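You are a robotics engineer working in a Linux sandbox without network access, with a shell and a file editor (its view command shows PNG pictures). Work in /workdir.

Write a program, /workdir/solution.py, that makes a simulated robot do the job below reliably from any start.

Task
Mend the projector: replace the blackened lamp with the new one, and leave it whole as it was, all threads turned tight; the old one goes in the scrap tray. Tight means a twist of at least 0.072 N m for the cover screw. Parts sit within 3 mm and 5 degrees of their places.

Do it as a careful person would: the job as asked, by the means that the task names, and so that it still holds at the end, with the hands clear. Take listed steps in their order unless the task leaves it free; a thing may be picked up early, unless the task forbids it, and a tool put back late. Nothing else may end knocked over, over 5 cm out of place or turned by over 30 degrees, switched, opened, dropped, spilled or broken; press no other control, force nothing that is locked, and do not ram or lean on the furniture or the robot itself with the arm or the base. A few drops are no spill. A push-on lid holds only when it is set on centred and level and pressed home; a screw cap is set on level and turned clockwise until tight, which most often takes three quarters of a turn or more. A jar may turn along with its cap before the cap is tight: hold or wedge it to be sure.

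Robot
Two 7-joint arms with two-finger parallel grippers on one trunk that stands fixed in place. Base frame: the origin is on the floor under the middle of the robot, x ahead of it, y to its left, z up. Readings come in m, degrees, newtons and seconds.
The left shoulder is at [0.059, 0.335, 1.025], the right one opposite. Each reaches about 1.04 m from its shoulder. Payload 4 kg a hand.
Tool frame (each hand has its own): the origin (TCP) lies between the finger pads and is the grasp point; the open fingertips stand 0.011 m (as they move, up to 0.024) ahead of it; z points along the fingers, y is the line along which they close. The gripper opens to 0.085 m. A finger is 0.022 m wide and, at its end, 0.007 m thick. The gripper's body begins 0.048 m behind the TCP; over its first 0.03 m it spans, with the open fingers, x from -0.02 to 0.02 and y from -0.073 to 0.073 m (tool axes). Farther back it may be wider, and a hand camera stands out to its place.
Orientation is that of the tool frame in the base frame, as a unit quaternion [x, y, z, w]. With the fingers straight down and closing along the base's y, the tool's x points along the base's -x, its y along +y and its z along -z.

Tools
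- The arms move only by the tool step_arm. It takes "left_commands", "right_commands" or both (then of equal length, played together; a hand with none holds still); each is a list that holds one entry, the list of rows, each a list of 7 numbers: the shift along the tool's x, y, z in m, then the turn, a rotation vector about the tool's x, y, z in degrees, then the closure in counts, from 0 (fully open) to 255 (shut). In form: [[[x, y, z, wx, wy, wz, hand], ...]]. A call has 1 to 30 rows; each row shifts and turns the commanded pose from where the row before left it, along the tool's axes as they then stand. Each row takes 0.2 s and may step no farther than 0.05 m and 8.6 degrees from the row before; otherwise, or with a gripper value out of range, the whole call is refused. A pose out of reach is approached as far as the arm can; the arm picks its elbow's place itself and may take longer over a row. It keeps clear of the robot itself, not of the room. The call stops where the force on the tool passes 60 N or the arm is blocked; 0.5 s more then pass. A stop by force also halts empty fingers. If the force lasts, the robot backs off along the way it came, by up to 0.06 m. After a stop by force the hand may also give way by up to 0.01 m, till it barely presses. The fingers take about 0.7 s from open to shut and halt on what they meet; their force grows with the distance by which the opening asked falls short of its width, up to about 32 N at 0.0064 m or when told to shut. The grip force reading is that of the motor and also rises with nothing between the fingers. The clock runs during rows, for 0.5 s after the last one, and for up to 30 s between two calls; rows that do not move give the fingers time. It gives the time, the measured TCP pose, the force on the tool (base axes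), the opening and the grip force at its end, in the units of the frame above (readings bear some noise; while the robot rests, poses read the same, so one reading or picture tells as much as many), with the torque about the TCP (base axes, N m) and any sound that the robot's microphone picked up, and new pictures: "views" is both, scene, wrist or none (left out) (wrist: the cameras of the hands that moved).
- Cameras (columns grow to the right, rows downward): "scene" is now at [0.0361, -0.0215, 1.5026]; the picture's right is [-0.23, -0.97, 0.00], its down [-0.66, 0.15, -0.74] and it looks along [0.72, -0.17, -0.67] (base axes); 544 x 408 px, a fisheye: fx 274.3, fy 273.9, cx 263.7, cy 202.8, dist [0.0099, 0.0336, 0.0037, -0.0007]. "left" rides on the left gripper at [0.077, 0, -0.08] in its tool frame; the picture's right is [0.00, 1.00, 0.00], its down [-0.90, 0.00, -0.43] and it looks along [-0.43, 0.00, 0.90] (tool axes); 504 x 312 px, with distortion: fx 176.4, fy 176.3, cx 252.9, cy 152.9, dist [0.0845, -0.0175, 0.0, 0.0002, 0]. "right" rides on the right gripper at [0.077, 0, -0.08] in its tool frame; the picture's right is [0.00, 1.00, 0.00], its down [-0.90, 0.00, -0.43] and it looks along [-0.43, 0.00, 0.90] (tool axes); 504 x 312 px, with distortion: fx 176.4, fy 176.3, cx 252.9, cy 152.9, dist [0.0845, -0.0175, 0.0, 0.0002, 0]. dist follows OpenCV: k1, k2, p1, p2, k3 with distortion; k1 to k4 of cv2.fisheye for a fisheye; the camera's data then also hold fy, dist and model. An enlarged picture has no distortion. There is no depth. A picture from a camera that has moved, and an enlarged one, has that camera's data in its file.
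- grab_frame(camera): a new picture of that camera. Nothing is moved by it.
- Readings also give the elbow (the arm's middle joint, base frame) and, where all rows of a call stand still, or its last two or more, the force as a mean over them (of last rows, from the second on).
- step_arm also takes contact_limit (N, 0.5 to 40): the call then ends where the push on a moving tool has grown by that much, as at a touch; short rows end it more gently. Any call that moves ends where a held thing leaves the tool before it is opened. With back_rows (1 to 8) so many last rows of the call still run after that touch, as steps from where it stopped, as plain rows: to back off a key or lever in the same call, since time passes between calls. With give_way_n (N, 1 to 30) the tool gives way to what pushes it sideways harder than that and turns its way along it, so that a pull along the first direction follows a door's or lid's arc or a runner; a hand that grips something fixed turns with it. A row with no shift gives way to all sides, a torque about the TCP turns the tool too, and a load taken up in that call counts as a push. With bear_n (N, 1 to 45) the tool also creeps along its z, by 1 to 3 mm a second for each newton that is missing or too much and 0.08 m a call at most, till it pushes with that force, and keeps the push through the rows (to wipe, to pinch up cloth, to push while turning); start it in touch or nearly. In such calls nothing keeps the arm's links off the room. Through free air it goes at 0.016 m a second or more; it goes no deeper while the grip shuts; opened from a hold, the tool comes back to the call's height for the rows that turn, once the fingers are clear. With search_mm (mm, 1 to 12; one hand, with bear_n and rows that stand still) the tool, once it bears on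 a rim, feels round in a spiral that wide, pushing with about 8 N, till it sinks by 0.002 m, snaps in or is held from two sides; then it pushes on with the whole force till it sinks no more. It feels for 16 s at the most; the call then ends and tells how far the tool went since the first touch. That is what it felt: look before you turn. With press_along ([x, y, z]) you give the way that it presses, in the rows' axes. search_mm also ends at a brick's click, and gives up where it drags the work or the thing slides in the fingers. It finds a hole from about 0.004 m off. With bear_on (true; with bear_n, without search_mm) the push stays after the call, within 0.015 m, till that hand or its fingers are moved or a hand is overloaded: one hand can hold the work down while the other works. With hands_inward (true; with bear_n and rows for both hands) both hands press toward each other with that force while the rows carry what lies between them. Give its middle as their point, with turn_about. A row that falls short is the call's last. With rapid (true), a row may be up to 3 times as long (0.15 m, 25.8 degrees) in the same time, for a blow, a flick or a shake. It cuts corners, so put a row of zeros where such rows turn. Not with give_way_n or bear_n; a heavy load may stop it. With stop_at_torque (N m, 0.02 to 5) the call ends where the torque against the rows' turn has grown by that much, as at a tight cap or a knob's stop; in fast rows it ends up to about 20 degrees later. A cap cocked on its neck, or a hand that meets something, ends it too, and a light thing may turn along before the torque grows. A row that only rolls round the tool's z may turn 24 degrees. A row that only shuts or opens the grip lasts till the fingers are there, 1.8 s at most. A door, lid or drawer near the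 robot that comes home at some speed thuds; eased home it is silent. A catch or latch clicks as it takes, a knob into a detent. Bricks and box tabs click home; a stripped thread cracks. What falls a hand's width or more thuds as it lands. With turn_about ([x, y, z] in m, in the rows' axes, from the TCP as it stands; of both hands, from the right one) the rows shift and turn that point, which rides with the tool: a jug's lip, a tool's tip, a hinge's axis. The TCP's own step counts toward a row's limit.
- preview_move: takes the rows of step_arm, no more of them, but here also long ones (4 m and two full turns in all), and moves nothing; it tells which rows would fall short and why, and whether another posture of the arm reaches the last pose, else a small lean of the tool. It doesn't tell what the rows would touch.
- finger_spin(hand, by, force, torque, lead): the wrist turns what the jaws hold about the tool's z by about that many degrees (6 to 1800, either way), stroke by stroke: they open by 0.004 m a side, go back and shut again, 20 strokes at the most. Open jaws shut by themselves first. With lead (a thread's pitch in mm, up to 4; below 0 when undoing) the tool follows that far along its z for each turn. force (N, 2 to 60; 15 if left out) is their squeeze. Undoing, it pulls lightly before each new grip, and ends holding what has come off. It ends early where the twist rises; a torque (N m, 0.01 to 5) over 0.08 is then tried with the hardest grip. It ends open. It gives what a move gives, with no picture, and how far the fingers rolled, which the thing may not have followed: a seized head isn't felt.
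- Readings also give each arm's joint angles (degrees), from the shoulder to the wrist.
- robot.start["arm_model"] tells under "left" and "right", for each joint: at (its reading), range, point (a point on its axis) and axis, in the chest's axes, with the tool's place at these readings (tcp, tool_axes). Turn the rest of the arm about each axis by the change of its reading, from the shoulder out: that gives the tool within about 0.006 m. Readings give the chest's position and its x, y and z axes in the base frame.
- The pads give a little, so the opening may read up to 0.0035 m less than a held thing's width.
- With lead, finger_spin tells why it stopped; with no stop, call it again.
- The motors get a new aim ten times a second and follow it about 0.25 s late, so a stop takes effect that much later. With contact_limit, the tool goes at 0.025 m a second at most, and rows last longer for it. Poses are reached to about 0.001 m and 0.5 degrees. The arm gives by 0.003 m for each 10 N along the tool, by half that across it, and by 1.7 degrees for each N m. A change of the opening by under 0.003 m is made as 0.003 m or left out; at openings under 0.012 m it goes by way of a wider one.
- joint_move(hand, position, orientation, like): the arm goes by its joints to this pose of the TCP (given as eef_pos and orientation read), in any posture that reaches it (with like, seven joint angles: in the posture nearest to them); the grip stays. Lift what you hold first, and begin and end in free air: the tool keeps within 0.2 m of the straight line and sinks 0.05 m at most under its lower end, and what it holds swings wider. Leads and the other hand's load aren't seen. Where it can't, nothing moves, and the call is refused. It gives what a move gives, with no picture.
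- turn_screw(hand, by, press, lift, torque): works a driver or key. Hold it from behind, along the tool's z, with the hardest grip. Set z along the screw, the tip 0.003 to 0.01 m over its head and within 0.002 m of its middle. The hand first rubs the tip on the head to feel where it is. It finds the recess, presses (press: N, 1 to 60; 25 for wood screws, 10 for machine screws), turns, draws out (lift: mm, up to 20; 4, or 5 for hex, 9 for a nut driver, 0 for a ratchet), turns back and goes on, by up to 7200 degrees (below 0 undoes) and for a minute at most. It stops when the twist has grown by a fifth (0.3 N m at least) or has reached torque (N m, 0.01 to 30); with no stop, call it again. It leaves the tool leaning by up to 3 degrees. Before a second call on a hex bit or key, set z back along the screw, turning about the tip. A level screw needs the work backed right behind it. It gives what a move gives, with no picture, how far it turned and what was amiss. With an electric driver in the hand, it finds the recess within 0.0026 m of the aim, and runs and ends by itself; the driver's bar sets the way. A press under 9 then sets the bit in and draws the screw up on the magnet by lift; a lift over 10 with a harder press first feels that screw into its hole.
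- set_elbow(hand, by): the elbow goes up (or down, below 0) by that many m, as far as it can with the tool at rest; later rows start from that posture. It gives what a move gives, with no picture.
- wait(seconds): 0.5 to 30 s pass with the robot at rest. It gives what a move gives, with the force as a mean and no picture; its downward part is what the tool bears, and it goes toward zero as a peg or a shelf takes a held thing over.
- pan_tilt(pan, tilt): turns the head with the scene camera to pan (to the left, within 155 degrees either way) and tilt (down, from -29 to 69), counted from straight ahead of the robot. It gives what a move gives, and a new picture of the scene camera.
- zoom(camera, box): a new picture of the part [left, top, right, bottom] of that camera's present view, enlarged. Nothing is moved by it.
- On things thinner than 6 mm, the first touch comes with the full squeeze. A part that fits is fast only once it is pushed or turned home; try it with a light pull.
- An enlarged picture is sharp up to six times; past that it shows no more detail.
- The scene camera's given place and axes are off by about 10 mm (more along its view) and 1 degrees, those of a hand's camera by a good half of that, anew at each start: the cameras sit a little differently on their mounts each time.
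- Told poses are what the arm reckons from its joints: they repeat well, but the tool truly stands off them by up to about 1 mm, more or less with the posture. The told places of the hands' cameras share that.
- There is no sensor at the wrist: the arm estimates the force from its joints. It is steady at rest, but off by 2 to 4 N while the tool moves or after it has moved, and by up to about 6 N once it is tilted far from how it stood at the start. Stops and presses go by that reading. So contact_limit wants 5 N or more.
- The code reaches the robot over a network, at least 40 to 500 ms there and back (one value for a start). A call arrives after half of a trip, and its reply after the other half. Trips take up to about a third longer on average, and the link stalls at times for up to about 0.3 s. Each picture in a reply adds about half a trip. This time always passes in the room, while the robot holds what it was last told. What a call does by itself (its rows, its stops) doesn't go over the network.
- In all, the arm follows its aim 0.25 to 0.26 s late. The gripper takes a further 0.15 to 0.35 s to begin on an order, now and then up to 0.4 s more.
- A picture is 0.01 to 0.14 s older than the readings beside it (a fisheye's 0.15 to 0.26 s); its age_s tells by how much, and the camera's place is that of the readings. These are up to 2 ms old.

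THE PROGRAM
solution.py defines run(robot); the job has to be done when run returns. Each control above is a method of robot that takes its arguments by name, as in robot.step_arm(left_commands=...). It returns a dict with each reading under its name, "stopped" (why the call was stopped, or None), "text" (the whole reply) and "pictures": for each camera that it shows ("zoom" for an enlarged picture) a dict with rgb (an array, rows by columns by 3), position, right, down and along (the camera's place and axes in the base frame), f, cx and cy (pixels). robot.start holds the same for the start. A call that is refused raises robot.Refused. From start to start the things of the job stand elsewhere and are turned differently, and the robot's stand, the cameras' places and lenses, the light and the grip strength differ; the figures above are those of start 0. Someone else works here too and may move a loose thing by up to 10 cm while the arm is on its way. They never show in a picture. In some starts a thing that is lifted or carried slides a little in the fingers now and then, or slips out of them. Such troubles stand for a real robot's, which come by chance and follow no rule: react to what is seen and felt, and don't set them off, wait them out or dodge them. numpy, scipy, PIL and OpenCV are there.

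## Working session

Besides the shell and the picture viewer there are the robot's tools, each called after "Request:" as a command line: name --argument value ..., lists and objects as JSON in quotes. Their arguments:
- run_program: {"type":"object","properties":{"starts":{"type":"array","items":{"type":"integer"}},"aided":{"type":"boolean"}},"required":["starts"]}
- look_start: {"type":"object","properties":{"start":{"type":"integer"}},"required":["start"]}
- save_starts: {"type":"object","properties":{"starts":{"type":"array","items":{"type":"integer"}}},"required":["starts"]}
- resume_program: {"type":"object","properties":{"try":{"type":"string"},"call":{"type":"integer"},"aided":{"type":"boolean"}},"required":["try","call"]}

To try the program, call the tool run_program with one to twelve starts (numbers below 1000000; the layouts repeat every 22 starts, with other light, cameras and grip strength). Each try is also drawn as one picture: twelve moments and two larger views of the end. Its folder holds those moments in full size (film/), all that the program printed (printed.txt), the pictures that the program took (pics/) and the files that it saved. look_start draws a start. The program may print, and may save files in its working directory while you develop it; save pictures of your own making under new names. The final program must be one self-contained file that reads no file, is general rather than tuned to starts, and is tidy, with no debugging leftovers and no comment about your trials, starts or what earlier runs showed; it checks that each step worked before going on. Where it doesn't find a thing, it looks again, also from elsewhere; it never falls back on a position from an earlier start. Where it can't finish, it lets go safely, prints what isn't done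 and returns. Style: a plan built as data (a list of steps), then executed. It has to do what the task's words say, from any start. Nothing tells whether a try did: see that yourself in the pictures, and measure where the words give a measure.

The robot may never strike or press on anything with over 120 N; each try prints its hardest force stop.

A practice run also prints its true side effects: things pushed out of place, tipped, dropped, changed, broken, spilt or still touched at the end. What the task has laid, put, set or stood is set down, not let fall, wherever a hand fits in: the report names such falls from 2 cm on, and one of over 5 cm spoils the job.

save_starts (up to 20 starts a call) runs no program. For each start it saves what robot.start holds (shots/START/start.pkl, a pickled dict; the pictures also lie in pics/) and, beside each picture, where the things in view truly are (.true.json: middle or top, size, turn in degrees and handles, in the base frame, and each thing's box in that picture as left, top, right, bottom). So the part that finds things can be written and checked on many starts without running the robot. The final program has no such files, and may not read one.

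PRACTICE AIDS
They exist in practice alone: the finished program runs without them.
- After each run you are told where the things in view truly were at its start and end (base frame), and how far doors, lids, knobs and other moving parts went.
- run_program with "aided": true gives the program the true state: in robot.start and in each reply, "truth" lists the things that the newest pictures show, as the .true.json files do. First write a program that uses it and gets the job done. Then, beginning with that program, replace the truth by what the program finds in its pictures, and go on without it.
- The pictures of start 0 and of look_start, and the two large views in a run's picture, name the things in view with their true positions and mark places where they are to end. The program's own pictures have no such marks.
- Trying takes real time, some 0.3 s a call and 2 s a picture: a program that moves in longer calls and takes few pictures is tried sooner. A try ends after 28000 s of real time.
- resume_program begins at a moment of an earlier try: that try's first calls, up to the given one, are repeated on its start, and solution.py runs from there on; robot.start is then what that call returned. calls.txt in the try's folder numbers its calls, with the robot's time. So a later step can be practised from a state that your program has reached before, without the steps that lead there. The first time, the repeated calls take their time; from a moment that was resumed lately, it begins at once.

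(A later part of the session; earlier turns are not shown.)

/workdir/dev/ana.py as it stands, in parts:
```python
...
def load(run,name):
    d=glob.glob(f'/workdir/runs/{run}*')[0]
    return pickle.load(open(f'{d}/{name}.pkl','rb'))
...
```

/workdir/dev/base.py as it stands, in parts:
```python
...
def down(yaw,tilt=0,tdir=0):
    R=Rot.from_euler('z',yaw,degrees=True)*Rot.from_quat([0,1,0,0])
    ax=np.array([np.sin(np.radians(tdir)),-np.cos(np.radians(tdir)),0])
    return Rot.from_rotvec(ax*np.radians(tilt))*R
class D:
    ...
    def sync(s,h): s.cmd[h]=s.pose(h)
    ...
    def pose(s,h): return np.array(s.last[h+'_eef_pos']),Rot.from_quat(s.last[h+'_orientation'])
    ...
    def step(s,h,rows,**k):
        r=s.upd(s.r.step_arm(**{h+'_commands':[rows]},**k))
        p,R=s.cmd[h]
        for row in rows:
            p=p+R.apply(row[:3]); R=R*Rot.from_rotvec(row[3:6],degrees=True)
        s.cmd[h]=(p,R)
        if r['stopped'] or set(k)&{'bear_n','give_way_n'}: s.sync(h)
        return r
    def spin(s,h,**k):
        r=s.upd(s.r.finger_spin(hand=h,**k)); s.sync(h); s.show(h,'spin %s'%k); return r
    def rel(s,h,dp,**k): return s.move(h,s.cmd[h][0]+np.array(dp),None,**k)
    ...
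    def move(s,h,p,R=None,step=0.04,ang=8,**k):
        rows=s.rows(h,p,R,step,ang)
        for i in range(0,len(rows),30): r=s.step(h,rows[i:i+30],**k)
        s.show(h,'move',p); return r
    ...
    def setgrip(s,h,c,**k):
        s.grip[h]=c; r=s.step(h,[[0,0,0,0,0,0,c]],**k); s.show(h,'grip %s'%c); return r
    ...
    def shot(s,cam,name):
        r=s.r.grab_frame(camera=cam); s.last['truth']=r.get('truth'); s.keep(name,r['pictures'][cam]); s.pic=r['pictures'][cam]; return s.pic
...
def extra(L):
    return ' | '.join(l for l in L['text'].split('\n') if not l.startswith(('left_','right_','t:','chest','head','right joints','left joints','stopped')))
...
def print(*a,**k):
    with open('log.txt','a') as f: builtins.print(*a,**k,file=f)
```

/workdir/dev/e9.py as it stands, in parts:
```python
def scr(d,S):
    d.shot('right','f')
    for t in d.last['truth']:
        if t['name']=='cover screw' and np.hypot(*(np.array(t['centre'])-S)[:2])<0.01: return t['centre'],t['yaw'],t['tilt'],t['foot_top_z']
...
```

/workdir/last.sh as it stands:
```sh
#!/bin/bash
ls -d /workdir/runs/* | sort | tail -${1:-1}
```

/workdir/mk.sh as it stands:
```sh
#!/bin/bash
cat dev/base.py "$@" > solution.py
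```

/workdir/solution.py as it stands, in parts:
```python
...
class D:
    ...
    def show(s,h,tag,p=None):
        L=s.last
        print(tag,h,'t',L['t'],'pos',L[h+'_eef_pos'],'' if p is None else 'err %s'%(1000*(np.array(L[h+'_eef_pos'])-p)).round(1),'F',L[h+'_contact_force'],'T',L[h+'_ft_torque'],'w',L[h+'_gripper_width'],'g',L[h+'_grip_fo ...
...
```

```bash
cd /workdir && python3 - <<'E'
s=open('dev/e9.py').read()
open('dev/h1.py','w').write(s[:s.index('def run')])
E
cat > dev/e10.py <<'E'
def probe(d,h,S,grip,th,rate=4,n=12):
    d.grip[h]=grip; d.step(h,[[0]*6+[grip]]); T0=d.last[h+'_ft_torque'][2]
    p0,R0=d.cmd[h]
    d.step(h,[[0,0,0,0,0,rate,grip]]*n,stop_at_torque=th); st=d.last['stopped']; T1=d.last[h+'_ft_torque'][2]
    ang=np.degrees((R0.inv()*d.pose(h)[1]).as_rotvec()[2]); g=d.last[h+'_grip_force']; ex=extra(d.last)
    d.grip[h]=200; d.step(h,[[0]*6+[200]]); T2=d.last[h+'_ft_torque'][2]
    print('grip',grip,g,'th',th,'ang',round(ang,1),'T',T0,T1,T2,scr(d,S),st and st[:200],ex)
    rows=d.rows(h,p0,R0); d.step(h,rows)
def run(robot):
    d=D(robot); h='right'; d.grip[h]=200
    S=np.array([0.666,-0.038,0.887]); S2=np.array([0.626,0.03,0.887])
    d.move(h,[0.666,-0.038,0.92],down(-60));d.move(h,[0.666,-0.038,0.908],step=0.005)
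    for th in (0.02,0.04,0.07): probe(d,h,S,200,th)
    for th in (0.02,0.04,0.06,0.08,0.1,0.13,0.16,0.2): probe(d,h,S,255,th)
    for tq in (0.08,0.1,0.15):
        d.spin(h,by=90,force=60,torque=tq,lead=0.7); print(d.last['stopped'],scr(d,S))
E
./mk.sh dev/h1.py dev/e10.py
```

```text
(no output)
```

Request:
resume_program --try "014_start0" --call 148 --aided true

```text
start 0: the program ran to its end; ended at 594 s after 63 calls; force stops 0; side effects: none; picture: runs/015_start0/film.png
truly, at the start (base frame, m): projector middle [0.638, 0.055, 0.81], turned -82.0 degrees; lamp middle [0.787, -0.163, 0.776], turned 168.0 degrees; lamp cover middle [0.646, -0.004, 0.843], turned -82.0 degrees; cover screw middle [0.666, -0.038, 0.882], turned -82.0 degrees; cover screw middle [0.626, 0.03, 0.882], turned -82.0 degrees; scrap tray top [0.707, 0.282, 0.744], turned -72.0 degrees; scrap tray middle [0.707, 0.282, 0.752], turned -72.0 degrees; stubby screwdriver middle [0.673, -0.19, 0.764], turned -84.0 degrees; projector board middle [0.675, -0.25, 0.75], turned -84.0 degrees
truly, at the end (base frame, m): projector middle [0.638, 0.055, 0.81], turned -82.0 degrees; lamp middle [0.787, -0.163, 0.776], turned 168.0 degrees; lamp cover middle [0.646, -0.005, 0.843], turned -82.0 degrees; cover screw middle [0.666, -0.038, 0.882], turned -43.0 degrees; cover screw middle [0.626, 0.03, 0.885], turned 74.0 degrees; scrap tray top [0.707, 0.282, 0.744], turned -72.0 degrees; stubby screwdriver middle [0.673, -0.19, 0.764], turned -84.0 degrees; projector board middle [0.675, -0.25, 0.75], turned -84.0 degrees; projector leaflet middle [0.964, -0.013, 0.873], turned -83.0 degrees; scrap tray middle [0.707, 0.282, 0.752], turned -72.0 degrees
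```

```bash
cd $(/workdir/last.sh) && pwd && cat log.txt | cut -c1-400 | awk '!s[$0]++'; tail -1 calls.txt
```

```text
/workdir/runs/015_start0
move right t 487.3 pos [0.6662, -0.0379, 0.9198] err [ 0.2  0.1 -0.2] F [-1.0, 3.6, -1.8] T [-0.38, -0.24, -0.02] w 0.0183 g 0.1 j7 82.4  
move right t 488.6 pos [0.6659, -0.0382, 0.9074] err [-0.1 -0.2 -0.6] F [-0.8, 1.9, 0.5] T [-0.23, -0.21, 0.08] w 0.0183 g 0.0 j7 81.8  
grip 200 0.1 th 0.02 ang 10.9 T 0.09 0.13 0.13 ([0.666, -0.038, 0.882], -39.0, 0, [0.877, 0.887]) stopped in row 4 (right hand): the torque grew by the amount asked; the commanded pose is now the measured one 
grip 200 0.0 th 0.04 ang 48.0 T 0.21 0.05 0.05 ([0.666, -0.038, 0.882], -39.0, 0, [0.877, 0.887]) None 
grip 200 0.1 th 0.07 ang 10.3 T -0.13 -0.03 -0.04 ([0.666, -0.038, 0.882], -39.0, 0, [0.877, 0.887]) stopped in row 4 (right hand): the torque grew by the amount asked; the commanded pose is now the measured one 
grip 255 31.3 th 0.02 ang 7.4 T 0.01 0.02 0.0 ([0.666, -0.038, 0.882], -39.0, 0, [0.877, 0.887]) stopped in row 4 (right hand): the torque grew by the amount asked; the commanded pose is now the measured one 
grip 255 31.5 th 0.04 ang 2.7 T -0.02 -0.1 -0.05 ([0.666, -0.038, 0.882], -39.0, 0, [0.877, 0.887]) stopped in row 2 (right hand): the torque grew by the amount asked; the commanded pose is now the measured one 
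grip 255 31.2 th 0.06 ang 7.0 T -0.03 -0.05 -0.04 ([0.666, -0.038, 0.882], -39.0, 0, [0.877, 0.887]) stopped in row 3 (right hand): the torque grew by the amount asked; the commanded pose is now the measured one 
grip 255 31.8 th 0.08 ang 5.4 T 0.05 0.06 0.07 ([0.666, -0.038, 0.882], -39.0, 0, [0.877, 0.887]) stopped in row 3 (right hand): the torque grew by the amount asked; the commanded pose is now the measured one 
grip 255 31.9 th 0.1 ang 48.0 T 0.06 -0.02 -0.08 ([0.666, -0.038, 0.882], -40.0, 0, [0.877, 0.887]) None 
grip 255 31.6 th 0.13 ang 10.5 T -0.11 -0.05 -0.03 ([0.666, -0.038, 0.882], -40.0, 0, [0.877, 0.887]) stopped in row 4 (right hand): the torque grew by the amount asked; the commanded pose is now the measured one 
grip 255 31.4 th 0.16 ang 47.8 T 0.03 0.11 0.08 ([0.666, -0.038, 0.882], -40.0, 0, [0.877, 0.887]) None 
grip 255 32.1 th 0.2 ang 48.1 T 0.02 0.05 -0.08 ([0.666, -0.038, 0.882], -41.0, 0, [0.877, 0.887]) None 
spin {'by': 90, 'force': 60, 'torque': 0.08, 'lead': 0.7} right t 573.8 pos [0.6656, -0.0379, 0.9076]  F [-0.3, 3.1, 0.1] T [-0.43, -0.01, 0.0] w 0.0148 g 0.0 j7 70.6 STOP the twist at the wrist rose to the torque asked for fingers rolled: 12.0 | strokes: 2
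the twist at the wrist rose to the torque asked for ([0.666, -0.038, 0.882], -41.0, 0, [0.877, 0.887])
spin {'by': 90, 'force': 60, 'torque': 0.1, 'lead': 0.7} right t 583.6 pos [0.665, -0.0379, 0.9075]  F [0.6, 1.7, -3.1] T [-0.16, -0.06, -0.09] w 0.0148 g 0.0 j7 -10.6  fingers rolled: 90.0 | strokes: 2
None ([0.666, -0.038, 0.882], -42.0, 0, [0.877, 0.887])
spin {'by': 90, 'force': 60, 'torque': 0.15, 'lead': 0.7} right t 593.1 pos [0.6656, -0.0374, 0.9078]  F [-0.8, 2.6, 0.0] T [-0.48, -0.09, 0.02] w 0.0148 g 0.1 j7 -94.5  fingers rolled: 90.0 | strokes: 2
None ([0.666, -0.038, 0.882], -43.0, 0, [0.877, 0.887])
211 593.4 s grab_frame
```

```bash
cd /workdir && cat > dev/e11.py <<'E'
def turn(d,h,S,deg,grip,rate=6):
    d.grip[h]=grip; d.step(h,[[0]*6+[grip]]); d.step(h,[[0]*6+[grip]]*3)
    p0,R0=d.cmd[h]; n=int(abs(deg)/rate)
    d.step(h,[[0,0,0,0,0,deg/n,grip]]*n); g=d.last[h+'_grip_force'];w=d.last[h+'_gripper_width']
    d.grip[h]=200; d.step(h,[[0]*6+[200]])
    print('deg',deg,'grip',grip,g,w,d.last[h+'_eef_pos'],scr(d,S))
    d.step(h,d.rows(h,p0,R0))
def run(robot):
    d=D(robot); h='right'; d.grip[h]=200
    S=np.array([0.666,-0.038,0.887]); S2=np.array([0.6262,0.03,0.887])
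    d.rel(h,[0,0,0.02])
    d.move(h,[S2[0],S2[1],0.93],down(-20));d.move(h,[S2[0],S2[1],0.911],step=0.005)
    turn(d,h,S2,180,255,rate=20)
    d.setgrip(h,255)
    for i in range(9):
        d.rel(h,[0,0,-0.0015]); 
    d.rel(h,[0,0,0.0135]);d.setgrip(h,200); d.sync(h)
    d.move(h,[S2[0],S2[1],0.92]);d.move(h,[S2[0],S2[1],0.9095],step=0.005)
    for i in range(6): turn(d,h,S2,180,234,rate=20)
    d.move(h,[S2[0],S2[1],0.92]);d.move(h,[S2[0],S2[1],0.908],step=0.005)
    for g in (232,232,232,232,236,236,240,240,245,245,255,255,255): turn(d,h,S2,60,g)
    for g in (232,236,240,245,255): turn(d,h,S2,-30,g)
E
./mk.sh dev/h1.py dev/e11.py
```

```text
(no output)
```

Request:
resume_program --try "014_start0" --call 148 --aided true

```text
start 0: the program ran to its end; ended at 766 s after 169 calls; force stops 0; side effects: none; picture: runs/016_start0/film.png
truly, at the start (base frame, m): projector middle [0.638, 0.055, 0.81], turned -82.0 degrees; lamp middle [0.787, -0.163, 0.776], turned 168.0 degrees; lamp cover middle [0.646, -0.004, 0.843], turned -82.0 degrees; cover screw middle [0.666, -0.038, 0.882], turned -82.0 degrees; cover screw middle [0.626, 0.03, 0.882], turned -82.0 degrees; scrap tray top [0.707, 0.282, 0.744], turned -72.0 degrees; scrap tray middle [0.707, 0.282, 0.752], turned -72.0 degrees; stubby screwdriver middle [0.673, -0.19, 0.764], turned -84.0 degrees; projector board middle [0.675, -0.25, 0.75], turned -84.0 degrees
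truly, at the end (base frame, m): projector middle [0.638, 0.055, 0.81], turned -82.0 degrees; lamp cover middle [0.646, -0.005, 0.843], turned -82.0 degrees; cover screw middle [0.666, -0.038, 0.882], turned -39.0 degrees; cover screw middle [0.626, 0.03, 0.882], turned 73.0 degrees; scrap tray top [0.707, 0.282, 0.744], turned -72.0 degrees; stubby screwdriver middle [0.673, -0.19, 0.764], turned -84.0 degrees; scrap tray middle [0.707, 0.282, 0.752], turned -72.0 degrees; projector board middle [0.675, -0.25, 0.75], turned -84.0 degrees; projector leaflet middle [0.964, -0.013, 0.873], turned -83.0 degrees
```

```bash
cd $(/workdir/last.sh) && pwd && cat log.txt | sed 's/ T \[[^]]*\]//;s/right t [0-9.]*//'| cut -c1-200 ; tail -1 calls.txt
```

```text
/workdir/runs/016_start0
move  pos [0.6659, -0.0386, 0.9271] err [-0.4  0.  -1. ] F [0.2, 4.2, -0.8] w 0.0183 g 0.1 j7 140.4  
move  pos [0.6265, 0.0295, 0.9293] err [ 0.3 -0.5 -0.7] F [-0.8, 1.9, -0.5] w 0.0183 g 0.2 j7 114.3  
move  pos [0.6262, 0.0295, 0.9101] err [ 0.  -0.5 -0.9] F [-0.5, 1.1, 0.9] w 0.0183 g 0.0 j7 113.5  
deg 180 grip 255 31.9 0.0088 [0.6262, 0.0302, 0.9097] ([0.626, 0.03, 0.885], -106.0, 0, [0.88, 0.89])
grip 255  pos [0.6265, 0.03, 0.9097]  F [0.5, 5.2, -1.0] w 0.0088 g 31.8 j7 133.5  
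move  pos [0.6265, 0.03, 0.9097] err [ 0.3 -0.   0.2] F [-0.5, 4.2, 0.5] w 0.0088 g 31.3 j7 133.5  
move  pos [0.6265, 0.03, 0.9097] err [ 0.3 -0.   1.7] F [-1.7, 3.5, 3.9] w 0.0088 g 31.6 j7 133.5  
move  pos [0.6265, 0.03, 0.9097] err [ 0.3 -0.   3.2] F [-1.7, 3.5, 5.1] w 0.0088 g 32.1 j7 133.5  
move  pos [0.6264, 0.0299, 0.9098] err [ 0.2 -0.1  4.8] F [-2.3, 3.0, 7.5] w 0.0088 g 31.7 j7 133.5  
move  pos [0.6264, 0.0299, 0.9098] err [ 0.2 -0.1  6.3] F [-2.6, 2.8, 8.6] w 0.0088 g 32.1 j7 133.5  
move  pos [0.6263, 0.0299, 0.9098] err [ 0.1 -0.1  7.8] F [-3.3, 2.4, 10.7] w 0.0088 g 31.3 j7 133.5  
move  pos [0.6264, 0.0299, 0.9098] err [ 0.2 -0.1  9.3] F [-4.0, 1.9, 12.6] w 0.0088 g 31.8 j7 133.5  
move  pos [0.6263, 0.0299, 0.9097] err [ 0.1 -0.1 10.7] F [-5.0, 1.2, 15.1] w 0.0088 g 31.9 j7 133.5  
move  pos [0.6264, 0.0298, 0.9096] err [ 0.2 -0.2 12.1] F [-5.1, 1.1, 16.1] w 0.0088 g 32.3 j7 133.6  
move  pos [0.6265, 0.0299, 0.9096] err [ 0.3 -0.1 -1.4] F [2.1, 4.9, -0.7] w 0.0088 g 32.0 j7 133.3  
grip 200  pos [0.6259, 0.0297, 0.9097]  F [-0.6, 4.1, -1.0] w 0.0181 g 0.0 j7 133.3  
move  pos [0.6259, 0.0297, 0.9204] err [-0.3 -0.3  0.4] F [-0.7, 3.5, -2.7] w 0.0181 g 0.1 j7 133.1  
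move  pos [0.6263, 0.0298, 0.9099] err [ 0.1 -0.2  0.4] F [-0.4, 4.4, -1.1] w 0.0181 g 0.0 j7 133.2  
deg 180 grip 234 22.0 0.0088 [0.6265, 0.0302, 0.9096] ([0.626, 0.03, 0.885], 74.0, 0, [0.879, 0.89])
deg 180 grip 234 22.6 0.0088 [0.6264, 0.03, 0.9094] ([0.626, 0.03, 0.884], -107.0, 0, [0.879, 0.889])
deg 180 grip 234 23.2 0.0088 [0.6264, 0.0301, 0.9094] ([0.626, 0.03, 0.884], 73.0, 0, [0.879, 0.889])
deg 180 grip 234 22.9 0.0088 [0.6265, 0.0301, 0.9095] ([0.626, 0.03, 0.883], -107.0, 0, [0.878, 0.889])
deg 180 grip 234 23.2 0.0088 [0.6266, 0.0302, 0.9092] ([0.626, 0.03, 0.883], 73.0, 0, [0.878, 0.888])
deg 180 grip 234 22.8 0.0088 [0.6263, 0.0299, 0.9095] ([0.626, 0.03, 0.883], -107.0, 0, [0.877, 0.888])
move  pos [0.6263, 0.0298, 0.92] err [ 0.1 -0.2  0. ] F [-0.6, 6.1, -1.2] w 0.0181 g 0.0 j7 137.4  
move  pos [0.6261, 0.0306, 0.9083] err [-0.1  0.6  0.3] F [-0.1, 4.5, 0.4] w 0.0181 g 0.0 j7 137.7  
deg 60 grip 232 3.0 0.0088 [0.6262, 0.0298, 0.9081] ([0.626, 0.03, 0.883], -140.0, 0, [0.877, 0.888])
deg 60 grip 232 4.2 0.0088 [0.6261, 0.0298, 0.908] ([0.626, 0.03, 0.882], 167.0, 0, [0.877, 0.888])
deg 60 grip 232 4.7 0.0088 [0.626, 0.03, 0.908] ([0.626, 0.03, 0.882], 108.0, 0, [0.877, 0.888])
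deg 60 grip 232 4.7 0.0088 [0.6261, 0.0299, 0.9077] ([0.626, 0.03, 0.882], 87.0, 0, [0.877, 0.887])
deg 60 grip 236 20.8 0.0088 [0.626, 0.0299, 0.9079] ([0.626, 0.03, 0.882], 77.0, 0, [0.877, 0.887])
deg 60 grip 236 22.8 0.0088 [0.6261, 0.0297, 0.9081] ([0.626, 0.03, 0.882], 76.0, 0, [0.877, 0.887])
deg 60 grip 240 22.1 0.0088 [0.6261, 0.03, 0.9076] ([0.626, 0.03, 0.882], 76.0, 0, [0.877, 0.887])
deg 60 grip 240 21.6 0.0088 [0.6261, 0.0299, 0.9078] ([0.626, 0.03, 0.882], 76.0, 0, [0.877, 0.887])
deg 60 grip 245 22.9 0.0088 [0.626, 0.0298, 0.9077] ([0.626, 0.03, 0.882], 76.0, 0, [0.877, 0.887])
deg 60 grip 245 23.2 0.0088 [0.626, 0.0301, 0.9079] ([0.626, 0.03, 0.882], 75.0, 0, [0.877, 0.887])
deg 60 grip 255 32.0 0.0088 [0.6262, 0.0297, 0.9078] ([0.626, 0.03, 0.882], 72.0, 0, [0.877, 0.887])
deg 60 grip 255 31.4 0.0088 [0.6261, 0.0297, 0.9078] ([0.626, 0.03, 0.882], 72.0, 0, [0.877, 0.887])
deg 60 grip 255 31.7 0.0088 [0.626, 0.0297, 0.9079] ([0.626, 0.03, 0.882], 71.0, 0, [0.877, 0.887])
deg -30 grip 232 20.7 0.0088 [0.6262, 0.0302, 0.9077] ([0.626, 0.03, 0.882], 71.0, 0, [0.877, 0.887])
deg -30 grip 236 22.1 0.0088 [0.6261, 0.0302, 0.9079] ([0.626, 0.03, 0.882], 72.0, 0, [0.877, 0.887])
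deg -30 grip 240 22.2 0.0088 [0.6262, 0.0302, 0.9077] ([0.626, 0.03, 0.882], 72.0, 0, [0.877, 0.887])
deg -30 grip 245 22.4 0.0088 [0.6259, 0.0301, 0.9078] ([0.626, 0.03, 0.882], 72.0, 0, [0.877, 0.887])
deg -30 grip 255 32.0 0.0088 [0.6259, 0.0301, 0.9078] ([0.626, 0.03, 0.882], 73.0, 0, [0.877, 0.887])
317 765.7 s step_arm
```

```bash
cd /workdir; for r in runs/*; do echo $r $(stat -c %y $r/solution.py | cut -c12-19) $(stat -c %y $r/film.png | cut -c12-19) $(tail -1 $r/calls.txt); done; cat > dev/e12.py <<'E'
def run(robot):
    d=D(robot); h='right'; d.grip[h]=200
    S=np.array([0.666,-0.038,0.887]); S2=np.array([0.6262,0.03,0.887])
    d.rel(h,[0,0,0.02])
    d.move(h,[S2[0],S2[1],0.93],down(-20));d.move(h,[S2[0],S2[1],0.9108],step=0.005)
    d.grip[h]=255; d.step(h,[[0]*6+[255]]); d.step(h,[[0,0,0,0,0,20,255]]*5)
    for g in (255,240):
        d.setgrip(h,g)
        for F in (10,16,20,24,28,32,36,40,45):
            z=d.last[h+'_eef_pos'][2]
            d.step(h,[[0]*6+[g]]*15,bear_n=F); d.show(h,'bear %d'%F)
            if d.last[h+'_eef_pos'][2]<0.9085: break
        d.setgrip(h,200); d.sync(h)
        d.move(h,[S2[0],S2[1],0.92]);d.move(h,[S2[0],S2[1],0.9108],step=0.005)
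    # rounding of rows
    d.move(h,[S2[0],S2[1],0.95])
    d.step(h,[[0,0,-0.00004,0,0,0.04,200]]*30);d.step(h,[[0,0,-0.00004,0,0,0.04,200]]*30);d.step(h,[[0,0,-0.00004,0,0,0.04,200]]*30); d.show(h,'tiny',d.cmd[h][0]); print((d.cmd[h][1].inv()*d.pose(h)[1]).as_rotvec(degrees=True))
    d.step(h,[[0,0,-0.00014,0,0,0.14,200]]*30);d.step(h,[[0,0,-0.00014,0,0,0.14,200]]*30); d.show(h,'tiny',d.cmd[h][0]); print((d.cmd[h][1].inv()*d.pose(h)[1]).as_rotvec(degrees=True))
E
./mk.sh dev/h1.py dev/e12.py
```

```text
runs/003_start0 13:43:24 00:00:00 10 9.2 s zoom
runs/004_start0 13:45:21 00:00:00 27 23.9 s zoom
runs/005_start0 13:46:30 00:00:00 26 51.1 s grab_frame
runs/006_start0 13:47:40 00:00:00 21 183.2 s grab_frame
runs/007_start0 13:52:32 00:00:00 49 60.4 s step_arm
runs/008_start0 13:54:03 00:00:00 37 220.4 s zoom
runs/009_start0 14:00:00 00:00:00 82 329.4 s grab_frame
runs/010_start0 14:04:29 00:00:00 79 311.7 s zoom
runs/011_start0 14:07:31 00:00:00 100 358.5 s zoom
runs/012_start0 14:09:59 00:00:00 120 395.3 s zoom
runs/013_start0 14:12:06 00:00:00 178 448.4 s grab_frame
runs/014_start0 14:14:40 00:00:00 148 484.9 s zoom
runs/015_start0 14:18:45 00:00:00 211 593.4 s grab_frame
runs/016_start0 14:25:13 00:00:00 317 765.7 s step_arm
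```

Request:
resume_program --try "014_start0" --call 148 --aided true

```text
start 0: the program ran to its end; ended at 576 s after 29 calls; force stops 0; side effects: none; picture: runs/017_start0/film.png
truly, at the start (base frame, m): projector middle [0.638, 0.055, 0.81], turned -82.0 degrees; lamp middle [0.787, -0.163, 0.776], turned 168.0 degrees; lamp cover middle [0.646, -0.004, 0.843], turned -82.0 degrees; cover screw middle [0.666, -0.038, 0.882], turned -82.0 degrees; cover screw middle [0.626, 0.03, 0.882], turned -82.0 degrees; scrap tray top [0.707, 0.282, 0.744], turned -72.0 degrees; scrap tray middle [0.707, 0.282, 0.752], turned -72.0 degrees; stubby screwdriver middle [0.673, -0.19, 0.764], turned -84.0 degrees; projector board middle [0.675, -0.25, 0.75], turned -84.0 degrees
truly, at the end (base frame, m): projector middle [0.638, 0.055, 0.81], turned -82.0 degrees; lamp middle [0.787, -0.163, 0.776], turned 168.0 degrees; lamp cover middle [0.646, -0.005, 0.843], turned -82.0 degrees; cover screw middle [0.666, -0.038, 0.882], turned -39.0 degrees; cover screw middle [0.626, 0.03, 0.885], turned -39.0 degrees; scrap tray top [0.707, 0.282, 0.744], turned -72.0 degrees; stubby screwdriver middle [0.673, -0.19, 0.764], turned -84.0 degrees; scrap tray middle [0.707, 0.282, 0.752], turned -72.0 degrees; projector board middle [0.675, -0.25, 0.75], turned -84.0 degrees; projector leaflet middle [0.964, -0.013, 0.873], turned -83.0 degrees
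```

```bash
cd $(/workdir/last.sh) && pwd && cat log.txt | sed 's/ T \[[^]]*\]//;s/right t [0-9.]*//'| cut -c1-200 ; tail -1 calls.txt
```

```text
/workdir/runs/017_start0
move  pos [0.6659, -0.0386, 0.9271] err [-0.4  0.  -1. ] F [0.2, 4.2, -0.8] w 0.0183 g 0.1 j7 140.4  
move  pos [0.6265, 0.0295, 0.9293] err [ 0.3 -0.5 -0.7] F [-0.8, 1.9, -0.5] w 0.0183 g 0.2 j7 114.3  
move  pos [0.6262, 0.0295, 0.9101] err [ 0.  -0.5 -0.7] F [-0.5, 1.1, 0.9] w 0.0183 g 0.0 j7 113.5  
grip 255  pos [0.6254, 0.0297, 0.9102]  F [-2.3, 1.9, 0.8] w 0.0088 g 31.7 j7 33.1  
bear 10  pos [0.6254, 0.0297, 0.9101]  F [-3.8, 1.4, 9.5] w 0.0088 g 32.1 j7 33.2  
bear 16  pos [0.6255, 0.0299, 0.9099]  F [-5.2, 0.3, 15.4] w 0.0088 g 31.9 j7 33.2  
bear 20  pos [0.6258, 0.0299, 0.9091]  F [-7.1, -0.8, 20.4] w 0.0088 g 31.8 j7 33.2  
bear 24  pos [0.6258, 0.03, 0.9088]  F [-8.5, -1.7, 24.4] w 0.0092 g 31.9 j7 33.2  
bear 28  pos [0.6259, 0.0302, 0.9088]  F [-9.4, -2.1, 27.4] w 0.0092 g 31.9 j7 33.2  
bear 32  pos [0.626, 0.0303, 0.9087]  F [-10.1, -1.8, 31.2] w 0.0092 g 32.2 j7 33.3  
bear 36  pos [0.6259, 0.0303, 0.9087]  F [-11.3, -2.7, 36.2] w 0.0092 g 32.1 j7 33.3  
bear 40  pos [0.626, 0.0302, 0.9086]  F [-12.3, -3.3, 39.8] w 0.0092 g 32.7 j7 33.3  
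bear 45  pos [0.6259, 0.0301, 0.9086]  F [-14.7, -5.2, 47.1] w 0.0088 g 32.0 j7 33.4  
grip 200  pos [0.6259, 0.0301, 0.909]  F [-1.2, 4.2, 0.2] w 0.0188 g 0.0 j7 33.3  
move  pos [0.6266, 0.0304, 0.9072] err [  0.4   0.4 -12.8] F [-6.3, 0.8, 29.0] w 0.0192 g 1.8 j7 33.1  
move  pos [0.6268, 0.0309, 0.9062] err [ 0.6  0.9 -4.6] F [-9.6, -1.0, 42.1] w 0.0237 g 9.8 j7 33.1  
grip 240  pos [0.627, 0.032, 0.9071]  F [-7.8, -0.4, 41.1] w 0.0088 g 22.2 j7 33.2  
bear 10  pos [0.6271, 0.032, 0.9072]  F [0.2, 4.8, 10.3] w 0.0088 g 22.4 j7 33.1  
grip 200  pos [0.6272, 0.032, 0.9073]  F [0.1, 2.9, 1.7] w 0.0188 g 0.1 j7 33.0  
move  pos [0.6251, 0.028, 0.9124] err [-1.1 -2.  -7.6] F [-0.9, 3.4, -0.6] w 0.0188 g 0.1 j7 33.1  
move  pos [0.6259, 0.0278, 0.9073] err [-0.3 -2.2 -3.5] F [-1.9, 1.3, 5.9] w 0.0188 g 0.6 j7 33.2  
move  pos [0.6249, 0.0278, 0.9416] err [-1.3 -2.2 -8.4] F [-0.4, 2.2, -0.9] w 0.0188 g 0.0 j7 31.9  
tiny  pos [0.6255, 0.0281, 0.9423] err [ -0.7  -1.9 -11.3] F [-2.0, 2.6, -0.3] w 0.0188 g 0.0 j7 28.5  
[-0.0482 -0.6677  0.2962]
tiny  pos [0.6259, 0.028, 0.9482] err [ -0.2  -1.9 -13.8] F [-2.1, 3.7, 0.5] w 0.0188 g 0.1 j7 20.6  
[-0.0858 -0.763  -0.0518]
177 575.8 s step_arm
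```

```bash
cd /workdir && cat > dev/e13.py <<'E'
def turn(d,h,S,deg,grip,rate=6):
    d.grip[h]=grip; d.step(h,[[0]*6+[grip]])
    p0,R0=d.cmd[h]; n=int(abs(deg)/rate)
    d.step(h,[[0,0,0,0,0,deg/n,grip]]*n); g=d.last[h+'_grip_force']
    d.grip[h]=200; d.step(h,[[0]*6+[200]])
    r=scr(d,S)
    d.step(h,d.rows(h,p0,R0))
    return g,r and r[1]
def run(robot):
    d=D(robot); h='right'; d.grip[h]=200
    d.move(h,[0.646,-0.004,0.95],down(-120)); d.shot(h,'f')
    SS=[np.array(t['centre']) for t in d.last['truth'] if t['name']=='cover screw']
    for S in SS:
        d.move(h,[S[0],S[1],0.925]); d.move(h,[S[0],S[1],0.912],step=0.005); d.move(h,[S[0],S[1],0.905],step=0.001,contact_limit=5)
        z=d.last[h+'_eef_pos'][2]
        d.move(h,[S[0],S[1],0.914]); d.move(h,[S[0],S[1],z+0.0008],step=0.003)
        y0=scr(d,S)[1]; out=[]
        for i in range(8):
            g,y=turn(d,h,S,-40,255,rate=5); out.append(y-y0)
            if abs(y-y0)>25: break
        print('RES',z,d.last[h+'_eef_pos'],g,out)
        d.rel(h,[0,0,0.02])
E
./mk.sh dev/h1.py dev/e13.py
```

```text
(no output)
```

Request:
run_program --starts '[22,44,66,88,110,132,154,176]' --aided true

```text
start 22: the program ran to its end; ended at 48 s after 36 calls; force stops 0; side effects: none; picture: runs/018_start22/film.png
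truly, at the start (base frame, m): projector middle [0.638, 0.055, 0.81], turned -82.0 degrees; lamp middle [0.787, -0.163, 0.776], turned 168.0 degrees; lamp cover middle [0.646, -0.004, 0.843], turned -82.0 degrees; scrap tray top [0.707, 0.282, 0.744], turned -72.0 degrees; stubby screwdriver middle [0.673, -0.19, 0.764], turned -84.0 degrees; projector board middle [0.674, -0.251, 0.75], turned -84.0 degrees
truly, at the end (base frame, m): projector middle [0.638, 0.055, 0.81], turned -82.0 degrees; lamp middle [0.787, -0.163, 0.776], turned 168.0 degrees; lamp cover middle [0.646, -0.004, 0.843], turned -82.0 degrees; cover screw middle [0.666, -0.038, 0.882], turned -18.0 degrees; cover screw middle [0.626, 0.029, 0.882], turned -18.0 degrees; scrap tray top [0.707, 0.282, 0.744], turned -72.0 degrees; stubby screwdriver middle [0.673, -0.19, 0.764], turned -84.0 degrees; scrap tray middle [0.707, 0.282, 0.752], turned -72.0 degrees; projector board middle [0.674, -0.251, 0.75], turned -84.0 degrees; projector leaflet middle [0.964, -0.014, 0.873], turned -83.0 degrees

start 44: the program ran to its end; ended at 38 s after 31 calls; force stops 0; side effects: none; picture: runs/018_start44/film.png
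truly, at the start (base frame, m): projector middle [0.638, 0.055, 0.81], turned -82.0 degrees; lamp middle [0.787, -0.163, 0.776], turned 168.0 degrees; lamp cover middle [0.646, -0.004, 0.843], turned -82.0 degrees; cover screw middle [0.666, -0.038, 0.882], turned -82.0 degrees; scrap tray top [0.707, 0.282, 0.744], turned -72.0 degrees; stubby screwdriver middle [0.673, -0.19, 0.764], turned -84.0 degrees; projector board middle [0.675, -0.25, 0.75], turned -84.0 degrees
truly, at the end (base frame, m): projector middle [0.638, 0.055, 0.81], turned -82.0 degrees; lamp middle [0.787, -0.163, 0.776], turned 168.0 degrees; lamp cover middle [0.646, -0.004, 0.843], turned -82.0 degrees; cover screw middle [0.666, -0.038, 0.882], turned -54.0 degrees; cover screw middle [0.626, 0.03, 0.882], turned -54.0 degrees; scrap tray top [0.707, 0.282, 0.744], turned -72.0 degrees; stubby screwdriver middle [0.673, -0.19, 0.764], turned -84.0 degrees; scrap tray middle [0.707, 0.282, 0.752], turned -72.0 degrees; projector board middle [0.675, -0.25, 0.75], turned -84.0 degrees; projector leaflet middle [0.964, -0.013, 0.873], turned -83.0 degrees

start 66: the program ran to its end; ended at 38 s after 31 calls; force stops 0; side effects: none; picture: runs/018_start66/film.png
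truly, at the start (base frame, m): projector middle [0.638, 0.055, 0.81], turned -82.0 degrees; lamp middle [0.787, -0.163, 0.776], turned 168.0 degrees; lamp cover middle [0.646, -0.004, 0.843], turned -82.0 degrees; cover screw middle [0.666, -0.038, 0.882], turned -82.0 degrees; cover screw middle [0.626, 0.03, 0.882], turned -82.0 degrees; scrap tray top [0.707, 0.282, 0.744], turned -72.0 degrees; stubby screwdriver middle [0.673, -0.19, 0.764], turned -84.0 degrees; scrap tray middle [0.707, 0.282, 0.752], turned -72.0 degrees; projector board middle [0.675, -0.25, 0.75], turned -84.0 degrees
truly, at the end (base frame, m): projector middle [0.638, 0.055, 0.81], turned -82.0 degrees; lamp middle [0.787, -0.163, 0.776], turned 168.0 degrees; lamp cover middle [0.646, -0.004, 0.843], turned -82.0 degrees; cover screw middle [0.666, -0.038, 0.882], turned -17.0 degrees; cover screw middle [0.626, 0.03, 0.882], turned -56.0 degrees; scrap tray top [0.707, 0.282, 0.744], turned -72.0 degrees; stubby screwdriver middle [0.673, -0.19, 0.764], turned -84.0 degrees; scrap tray middle [0.707, 0.282, 0.752], turned -72.0 degrees; projector board middle [0.675, -0.25, 0.75], turned -84.0 degrees; projector leaflet middle [0.964, -0.013, 0.873], turned -83.0 degrees

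start 88: the program ran to its end; ended at 128 s after 81 calls; force stops 0; side effects: none; picture: runs/018_start88/film.png
truly, at the start (base frame, m): projector middle [0.638, 0.055, 0.81], turned -82.0 degrees; lamp middle [0.787, -0.163, 0.776], turned 168.0 degrees; lamp cover middle [0.646, -0.004, 0.843], turned -82.0 degrees; cover screw middle [0.666, -0.038, 0.882], turned -82.0 degrees; cover screw middle [0.626, 0.03, 0.882], turned -82.0 degrees; scrap tray top [0.707, 0.282, 0.744], turned -72.0 degrees; scrap tray middle [0.707, 0.282, 0.752], turned -72.0 degrees; stubby screwdriver middle [0.673, -0.19, 0.764], turned -84.0 degrees; projector board middle [0.675, -0.25, 0.75], turned -84.0 degrees
truly, at the end (base frame, m): projector middle [0.638, 0.055, 0.81], turned -82.0 degrees; lamp middle [0.787, -0.163, 0.776], turned 168.0 degrees; lamp cover middle [0.646, -0.004, 0.843], turned -82.0 degrees; cover screw middle [0.666, -0.038, 0.882], turned -19.0 degrees; cover screw middle [0.626, 0.03, 0.882], turned -22.0 degrees; scrap tray top [0.707, 0.282, 0.744], turned -72.0 degrees; stubby screwdriver middle [0.673, -0.19, 0.764], turned -84.0 degrees; scrap tray middle [0.707, 0.282, 0.752], turned -72.0 degrees; projector board middle [0.675, -0.25, 0.75], turned -84.0 degrees; projector leaflet middle [0.964, -0.013, 0.873], turned -83.0 degrees

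start 110: the program ran to its end; ended at 63 s after 51 calls; force stops 0; side effects: none; picture: runs/018_start110/film.png
truly, at the start (base frame, m): projector middle [0.638, 0.055, 0.81], turned -82.0 degrees; lamp middle [0.787, -0.163, 0.776], turned 168.0 degrees; lamp cover middle [0.646, -0.004, 0.843], turned -82.0 degrees; scrap tray top [0.707, 0.282, 0.744], turned -72.0 degrees; stubby screwdriver middle [0.673, -0.19, 0.764], turned -84.0 degrees; projector board middle [0.675, -0.25, 0.75], turned -84.0 degrees
truly, at the end (base frame, m): projector middle [0.638, 0.055, 0.81], turned -82.0 degrees; lamp middle [0.787, -0.163, 0.776], turned 168.0 degrees; lamp cover middle [0.646, -0.004, 0.843], turned -82.0 degrees; cover screw middle [0.666, -0.037, 0.882], turned -54.0 degrees; cover screw middle [0.626, 0.03, 0.882], turned -21.0 degrees; scrap tray top [0.707, 0.282, 0.744], turned -72.0 degrees; stubby screwdriver middle [0.673, -0.19, 0.764], turned -84.0 degrees; scrap tray middle [0.707, 0.282, 0.752], turned -72.0 degrees; projector board middle [0.675, -0.25, 0.75], turned -84.0 degrees; projector leaflet middle [0.964, -0.013, 0.873], turned -83.0 degrees

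start 132: the program ran to its end; ended at 143 s after 96 calls; force stops 0; side effects: none; picture: runs/018_start132/film.png
truly, at the start (base frame, m): projector middle [0.638, 0.055, 0.81], turned -82.0 degrees; lamp middle [0.787, -0.163, 0.776], turned 168.0 degrees; lamp cover middle [0.646, -0.004, 0.843], turned -82.0 degrees; cover screw middle [0.626, 0.03, 0.882], turned -82.0 degrees; scrap tray top [0.707, 0.282, 0.744], turned -72.0 degrees; scrap tray middle [0.707, 0.282, 0.752], turned -72.0 degrees; stubby screwdriver middle [0.673, -0.19, 0.764], turned -84.0 degrees
truly, at the end (base frame, m): projector middle [0.638, 0.055, 0.81], turned -82.0 degrees; lamp middle [0.787, -0.163, 0.776], turned 168.0 degrees; lamp cover middle [0.646, -0.004, 0.843], turned -82.0 degrees; cover screw middle [0.666, -0.038, 0.882], turned -79.0 degrees; cover screw middle [0.626, 0.03, 0.882], turned -79.0 degrees; scrap tray top [0.707, 0.282, 0.744], turned -72.0 degrees; stubby screwdriver middle [0.673, -0.19, 0.764], turned -84.0 degrees; scrap tray middle [0.707, 0.282, 0.752], turned -72.0 degrees; projector board middle [0.675, -0.25, 0.75], turned -84.0 degrees; projector leaflet middle [0.964, -0.013, 0.873], turned -83.0 degrees

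start 154: the program ran to its end; ended at 89 s after 66 calls; force stops 0; side effects: none; picture: runs/018_start154/film.png
truly, at the start (base frame, m): projector middle [0.638, 0.055, 0.81], turned -82.0 degrees; lamp middle [0.787, -0.163, 0.776], turned 168.0 degrees; lamp cover middle [0.646, -0.004, 0.843], turned -82.0 degrees; scrap tray top [0.707, 0.282, 0.744], turned -72.0 degrees; stubby screwdriver middle [0.673, -0.19, 0.764], turned -84.0 degrees; projector board middle [0.675, -0.25, 0.75], turned -84.0 degrees
truly, at the end (base frame, m): projector middle [0.638, 0.055, 0.81], turned -82.0 degrees; lamp middle [0.787, -0.163, 0.776], turned 168.0 degrees; lamp cover middle [0.646, -0.004, 0.843], turned -82.0 degrees; cover screw middle [0.666, -0.038, 0.882], turned -19.0 degrees; cover screw middle [0.626, 0.03, 0.882], turned -56.0 degrees; scrap tray top [0.707, 0.282, 0.744], turned -72.0 degrees; stubby screwdriver middle [0.673, -0.19, 0.764], turned -84.0 degrees; scrap tray middle [0.707, 0.282, 0.752], turned -72.0 degrees; projector board middle [0.675, -0.25, 0.75], turned -84.0 degrees; projector leaflet middle [0.964, -0.013, 0.873], turned -83.0 degrees

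start 176: the program ran to its end; ended at 126 s after 96 calls; force stops 0; side effects: none; picture: runs/018_start176/film.png
truly, at the start (base frame, m): projector middle [0.638, 0.055, 0.81], turned -82.0 degrees; lamp middle [0.787, -0.163, 0.776], turned 168.0 degrees; lamp cover middle [0.646, -0.004, 0.843], turned -82.0 degrees; cover screw middle [0.666, -0.038, 0.882], turned -82.0 degrees; cover screw middle [0.626, 0.029, 0.882], turned -82.0 degrees; scrap tray top [0.707, 0.282, 0.744], turned -72.0 degrees; scrap tray middle [0.707, 0.282, 0.752], turned -72.0 degrees; stubby screwdriver middle [0.673, -0.19, 0.764], turned -84.0 degrees
truly, at the end (base frame, m): projector middle [0.638, 0.055, 0.81], turned -82.0 degrees; lamp middle [0.787, -0.163, 0.776], turned 168.0 degrees; lamp cover middle [0.646, -0.004, 0.843], turned -82.0 degrees; cover screw middle [0.666, -0.038, 0.882], turned -80.0 degrees; cover screw middle [0.626, 0.029, 0.882], turned -80.0 degrees; scrap tray top [0.707, 0.282, 0.744], turned -72.0 degrees; stubby screwdriver middle [0.673, -0.19, 0.764], turned -84.0 degrees; scrap tray middle [0.707, 0.282, 0.752], turned -72.0 degrees; projector board middle [0.674, -0.251, 0.75], turned -84.0 degrees; projector leaflet middle [0.964, -0.014, 0.873], turned -83.0 degrees
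```

```bash
cd /workdir; for r in $(./last.sh 8); do echo $r $(tail -1 $r/calls.txt); grep RES $r/log.txt; done
```

```text
/workdir/runs/018_start110 51 63.4 s step_arm
RES 0.9077 [0.6665, -0.0381, 0.909] 37.3 [0.0, 5.0, 28.0]
RES 0.9075 [0.6262, 0.0308, 0.9085] 37.4 [0.0, 1.0, 20.0, 61.0]
/workdir/runs/018_start132 96 143.2 s step_arm
RES 0.9078 [0.6656, -0.0369, 0.9085] 25.1 [1.0, 1.0, 2.0, 2.0, 2.0, 3.0, 3.0, 3.0]
RES 0.9077 [0.6258, 0.0302, 0.9085] 25.3 [0.0, 1.0, 1.0, 1.0, 2.0, 2.0, 2.0, 3.0]
/workdir/runs/018_start154 66 89.2 s step_arm
RES 0.9075 [0.6661, -0.0382, 0.9091] 34.1 [0.0, 1.0, 1.0, 23.0, 63.0]
RES 0.9076 [0.6266, 0.0299, 0.9088] 33.6 [0.0, 1.0, 1.0, 2.0, 26.0]
/workdir/runs/018_start176 96 126.0 s step_arm
RES 0.9068 [0.6659, -0.0375, 0.907] 20.8 [0.0, 0.0, 1.0, 1.0, 1.0, 1.0, 1.0, 2.0]
RES 0.9069 [0.626, 0.0297, 0.9082] 21.1 [0.0, 0.0, 1.0, 1.0, 1.0, 1.0, 1.0, 2.0]
/workdir/runs/018_start22 36 47.8 s step_arm
RES 0.9071 [0.6659, -0.0374, 0.9076] 39.5 [23.0, 64.0]
RES 0.9073 [0.6257, 0.0294, 0.9079] 38.4 [24.0, 64.0]
/workdir/runs/018_start44 31 37.5 s step_arm
RES 0.9066 [0.6663, -0.0384, 0.9073] 44.0 [0.0, 28.0]
RES 0.9065 [0.6255, 0.0301, 0.9073] 43.2 [28.0]
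/workdir/runs/018_start66 31 38.0 s step_arm
RES 0.9077 [0.6668, -0.0383, 0.9079] 37.4 [25.0, 65.0]
RES 0.9079 [0.6271, 0.0298, 0.9085] 37.8 [26.0]
/workdir/runs/018_start88 81 127.9 s step_arm
RES 0.9072 [0.6659, -0.0384, 0.9076] 34.5 [0.0, 1.0, 1.0, 2.0, 22.0, 63.0]
RES 0.9072 [0.6267, 0.0303, 0.9086] 35.5 [0.0, 1.0, 1.0, 2.0, 2.0, 20.0, 60.0]
```

```bash
cd /workdir && cat > dev/kin.py <<'E'
def skew(v):
    return np.array([[0,-v[2],v[1]],[v[2],0,-v[0]],[-v[1],v[0],0.]])
class Kin:
    def __init__(s,start,h):
        m=start['arm_model'][h]; s.at=np.array(m['at']); s.lo,s.hi=np.array(m['range']).T
        C=np.array(start['chest axes']).T; c=np.array(start['chest position'])
        s.pt=np.array(m['point'])@C.T+c; s.ax=np.array(m['axis'])@C.T; s.ax/=np.linalg.norm(s.ax,axis=1)[:,None]
        s.tcp=C@m['tcp']+c; s.R0=Rot.from_matrix(C@np.array(m['tool_axes']).T).as_matrix()
        s.K=[skew(a) for a in s.ax]
    def fk(s,q):
        q=np.atleast_2d(q); a=np.radians(q-s.at); n=len(q)
        R=np.tile(np.eye(3),(n,1,1)); t=np.zeros((n,3)); P=[];A=[]
        for i in range(7):
            P.append(R@s.pt[i]+t); A.append(R@s.ax[i])
            Ri=np.eye(3)+np.sin(a[:,i,None,None])*s.K[i]+(1-np.cos(a[:,i,None,None]))*(s.K[i]@s.K[i])
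            R=R@Ri; t=P[-1]-R@s.pt[i]
        return R@s.tcp+t,R@s.R0,np.stack(P,1),np.stack(A,1)
    def ik(s,p,R,q,it=60):
        q=np.atleast_2d(q).astype(float).copy()
        for _ in range(it):
            pp,RR,P,A=s.fk(q)
            e=np.c_[p-pp,0.3*Rot.from_matrix(R@RR.transpose(0,2,1)).as_rotvec()]
            J=np.concatenate([np.cross(A,pp[:,None]-P),0.3*A],2).transpose(0,2,1)
            dq=np.degrees((J.transpose(0,2,1)@np.linalg.solve(J@J.transpose(0,2,1)+1e-3*np.eye(6),e[...,None]))[...,0])
            dq*=np.minimum(1,20/(np.abs(dq).max(1,keepdims=True)+1e-9))
            q=np.clip(q+dq,s.lo+3,s.hi-3)
        return q,np.linalg.norm(e,axis=1)
E
cd dev; python3 - <<'E'
exec(open('base.py').read().split('import builtins')[0]); exec(open('kin.py').read())
st=pickle.load(open('../shots/0/start.pkl','rb'))
k=Kin(st,'right')
print(k.fk([26.5, 58.3, -10.6, 30.0, 9.0, 92.0, 66.2])[0],'[0.6463, -0.0039, 0.9508]')
print(k.fk([0.3, 80.8, -113.1, 72.6, 91.8, 111.5, 175.4])[0],'[0.5701, -0.0571, 0.9265]')
seeds=np.array([[10,30,-20,90,a,b,c] for a,b in ((0,60),(0,-50),(90,60),(-90,60),(90,-60),(-90,-60)) for c in (-90,90)],float)
R=down(96,20,96+180); print(R.as_matrix())
for p,R in (([0.67,-0.164,0.77],R),([0.66,-0.038,0.96],down(8,70,8)),([0.66,-0.038,0.96],down(38,70,38)),([0.66,-0.038,0.96],down(-22,70,-22))):
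    q,e=k.ik(np.array(p),R.as_matrix(),seeds); print(R.as_matrix()[:,2]); print(q[e<1e-3].round())
E
```

```text
[[ 0.6463 -0.0038  0.9498]] [0.6463, -0.0039, 0.9508]
[[ 0.5701 -0.0569  0.9263]] [0.5701, -0.0571, 0.9265]
[[ 0.0982 -0.9945  0.0358]
 [-0.9345 -0.1045 -0.3401]
 [ 0.342   0.     -0.9397]]
[ 0.0358 -0.3401 -0.9397]
[[  25.   64.    2.   53.   18.   70. -116.]
 [  43.   71.   52.   55.  -30.   72.  -91.]
 [   7.   75.  -55.   52. -110.  -88.   45.]
 [  15.   67.  -27.   53.   44.   77. -127.]
 [  31.   65.   18.   54.    3.   68. -108.]
 [  29.   64.   13.   54. -172.  -69.   69.]
 [  29.   64.   13.   54.    8.   69. -110.]
 [  35.   66.   29.   54.  172.  -69.   78.]
 [  11.   70.  -40.   52. -124.  -81.   48.]
 [  15.   67.  -27.   53. -136.  -77.   52.]]
[ 0.9305  0.1308 -0.342 ]
[[   9.   50.  -45.  114.  -42.  -70. -136.]
 [  46.   39.   11.  116.  143.   45.   10.]
 [  11.   48.  -41.  114.  -42.  -68. -139.]
 [  61.   43.   33.  116.  -28.  -38.  172.]
 [  46.   39.   11.  116.  143.   45.   10.]
 [  21.   43.  -26.  115.  138.   60.   32.]
 [  81.   60.   68.  117. -172.   31.  -63.]
 [  10.  118. -132.  114. -172.  110.  135.]
 [  -5.   79.  -84.  114.  -30.  -96. -103.]
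 [  61.   43.   33.  116.  -28.  -38.  172.]
 [  21.   43.  -26.  115.  -42.  -60. -148.]
 [  61.   43.   33.  116.  -28.  -38.  172.]]
[ 0.7405  0.5785 -0.342 ]
[[ -27.   76.  -82.  116.  -24.  -48.  -90.]
 [  42.   43.   36.  119.   34.  -60.  145.]
 [ -14.   50.  -47.  117.    5.  -39. -146.]
 [  24.   39.   10.  118.   30.  -51.  162.]
 [ -12.   48.  -43.  117.    7.  -40. -151.]
 [ -22.   59.  -62.  117.  172.   40.   56.]
 [  17.   38.    0.  118. -153.   48.  -11.]
 [ -11.   47.  -42.  117. -172.   40.   28.]
 [ -15.   51.  -49.  117.    3.  -39. -143.]
 [  17.   38.    0.  118.   27.  -48.  169.]
 [ -15.   50.  -48.  117.    3.  -39. -144.]
 [ -11.   47.  -42.  117. -172.   40.   28.]]
[ 0.8713 -0.352  -0.342 ]
[[  56.   48.    9.   91.  -95.  -58. -136.]
 [  60.   49.   16.   91.   82.   54.   45.]
 [  26.   58.  -44.   90.  -70.  -92. -131.]
 [  41.   50.  -16.   90.   96.   73.   45.]
 [  37.   51.  -22.   90.   99.   77.   45.]
 [  87.   70.   73.   93. -172.  -22.  -85.]
 [  74.   54.   42.   92.   65.   38.   52.]
 [  88.   74.   78.   93.  172.  -22.  -72.]
 [  89.   86.   95.   93.  -50.   30.  142.]
 [  37.   51.  -22.   90.  -80.  -77. -135.]]
```

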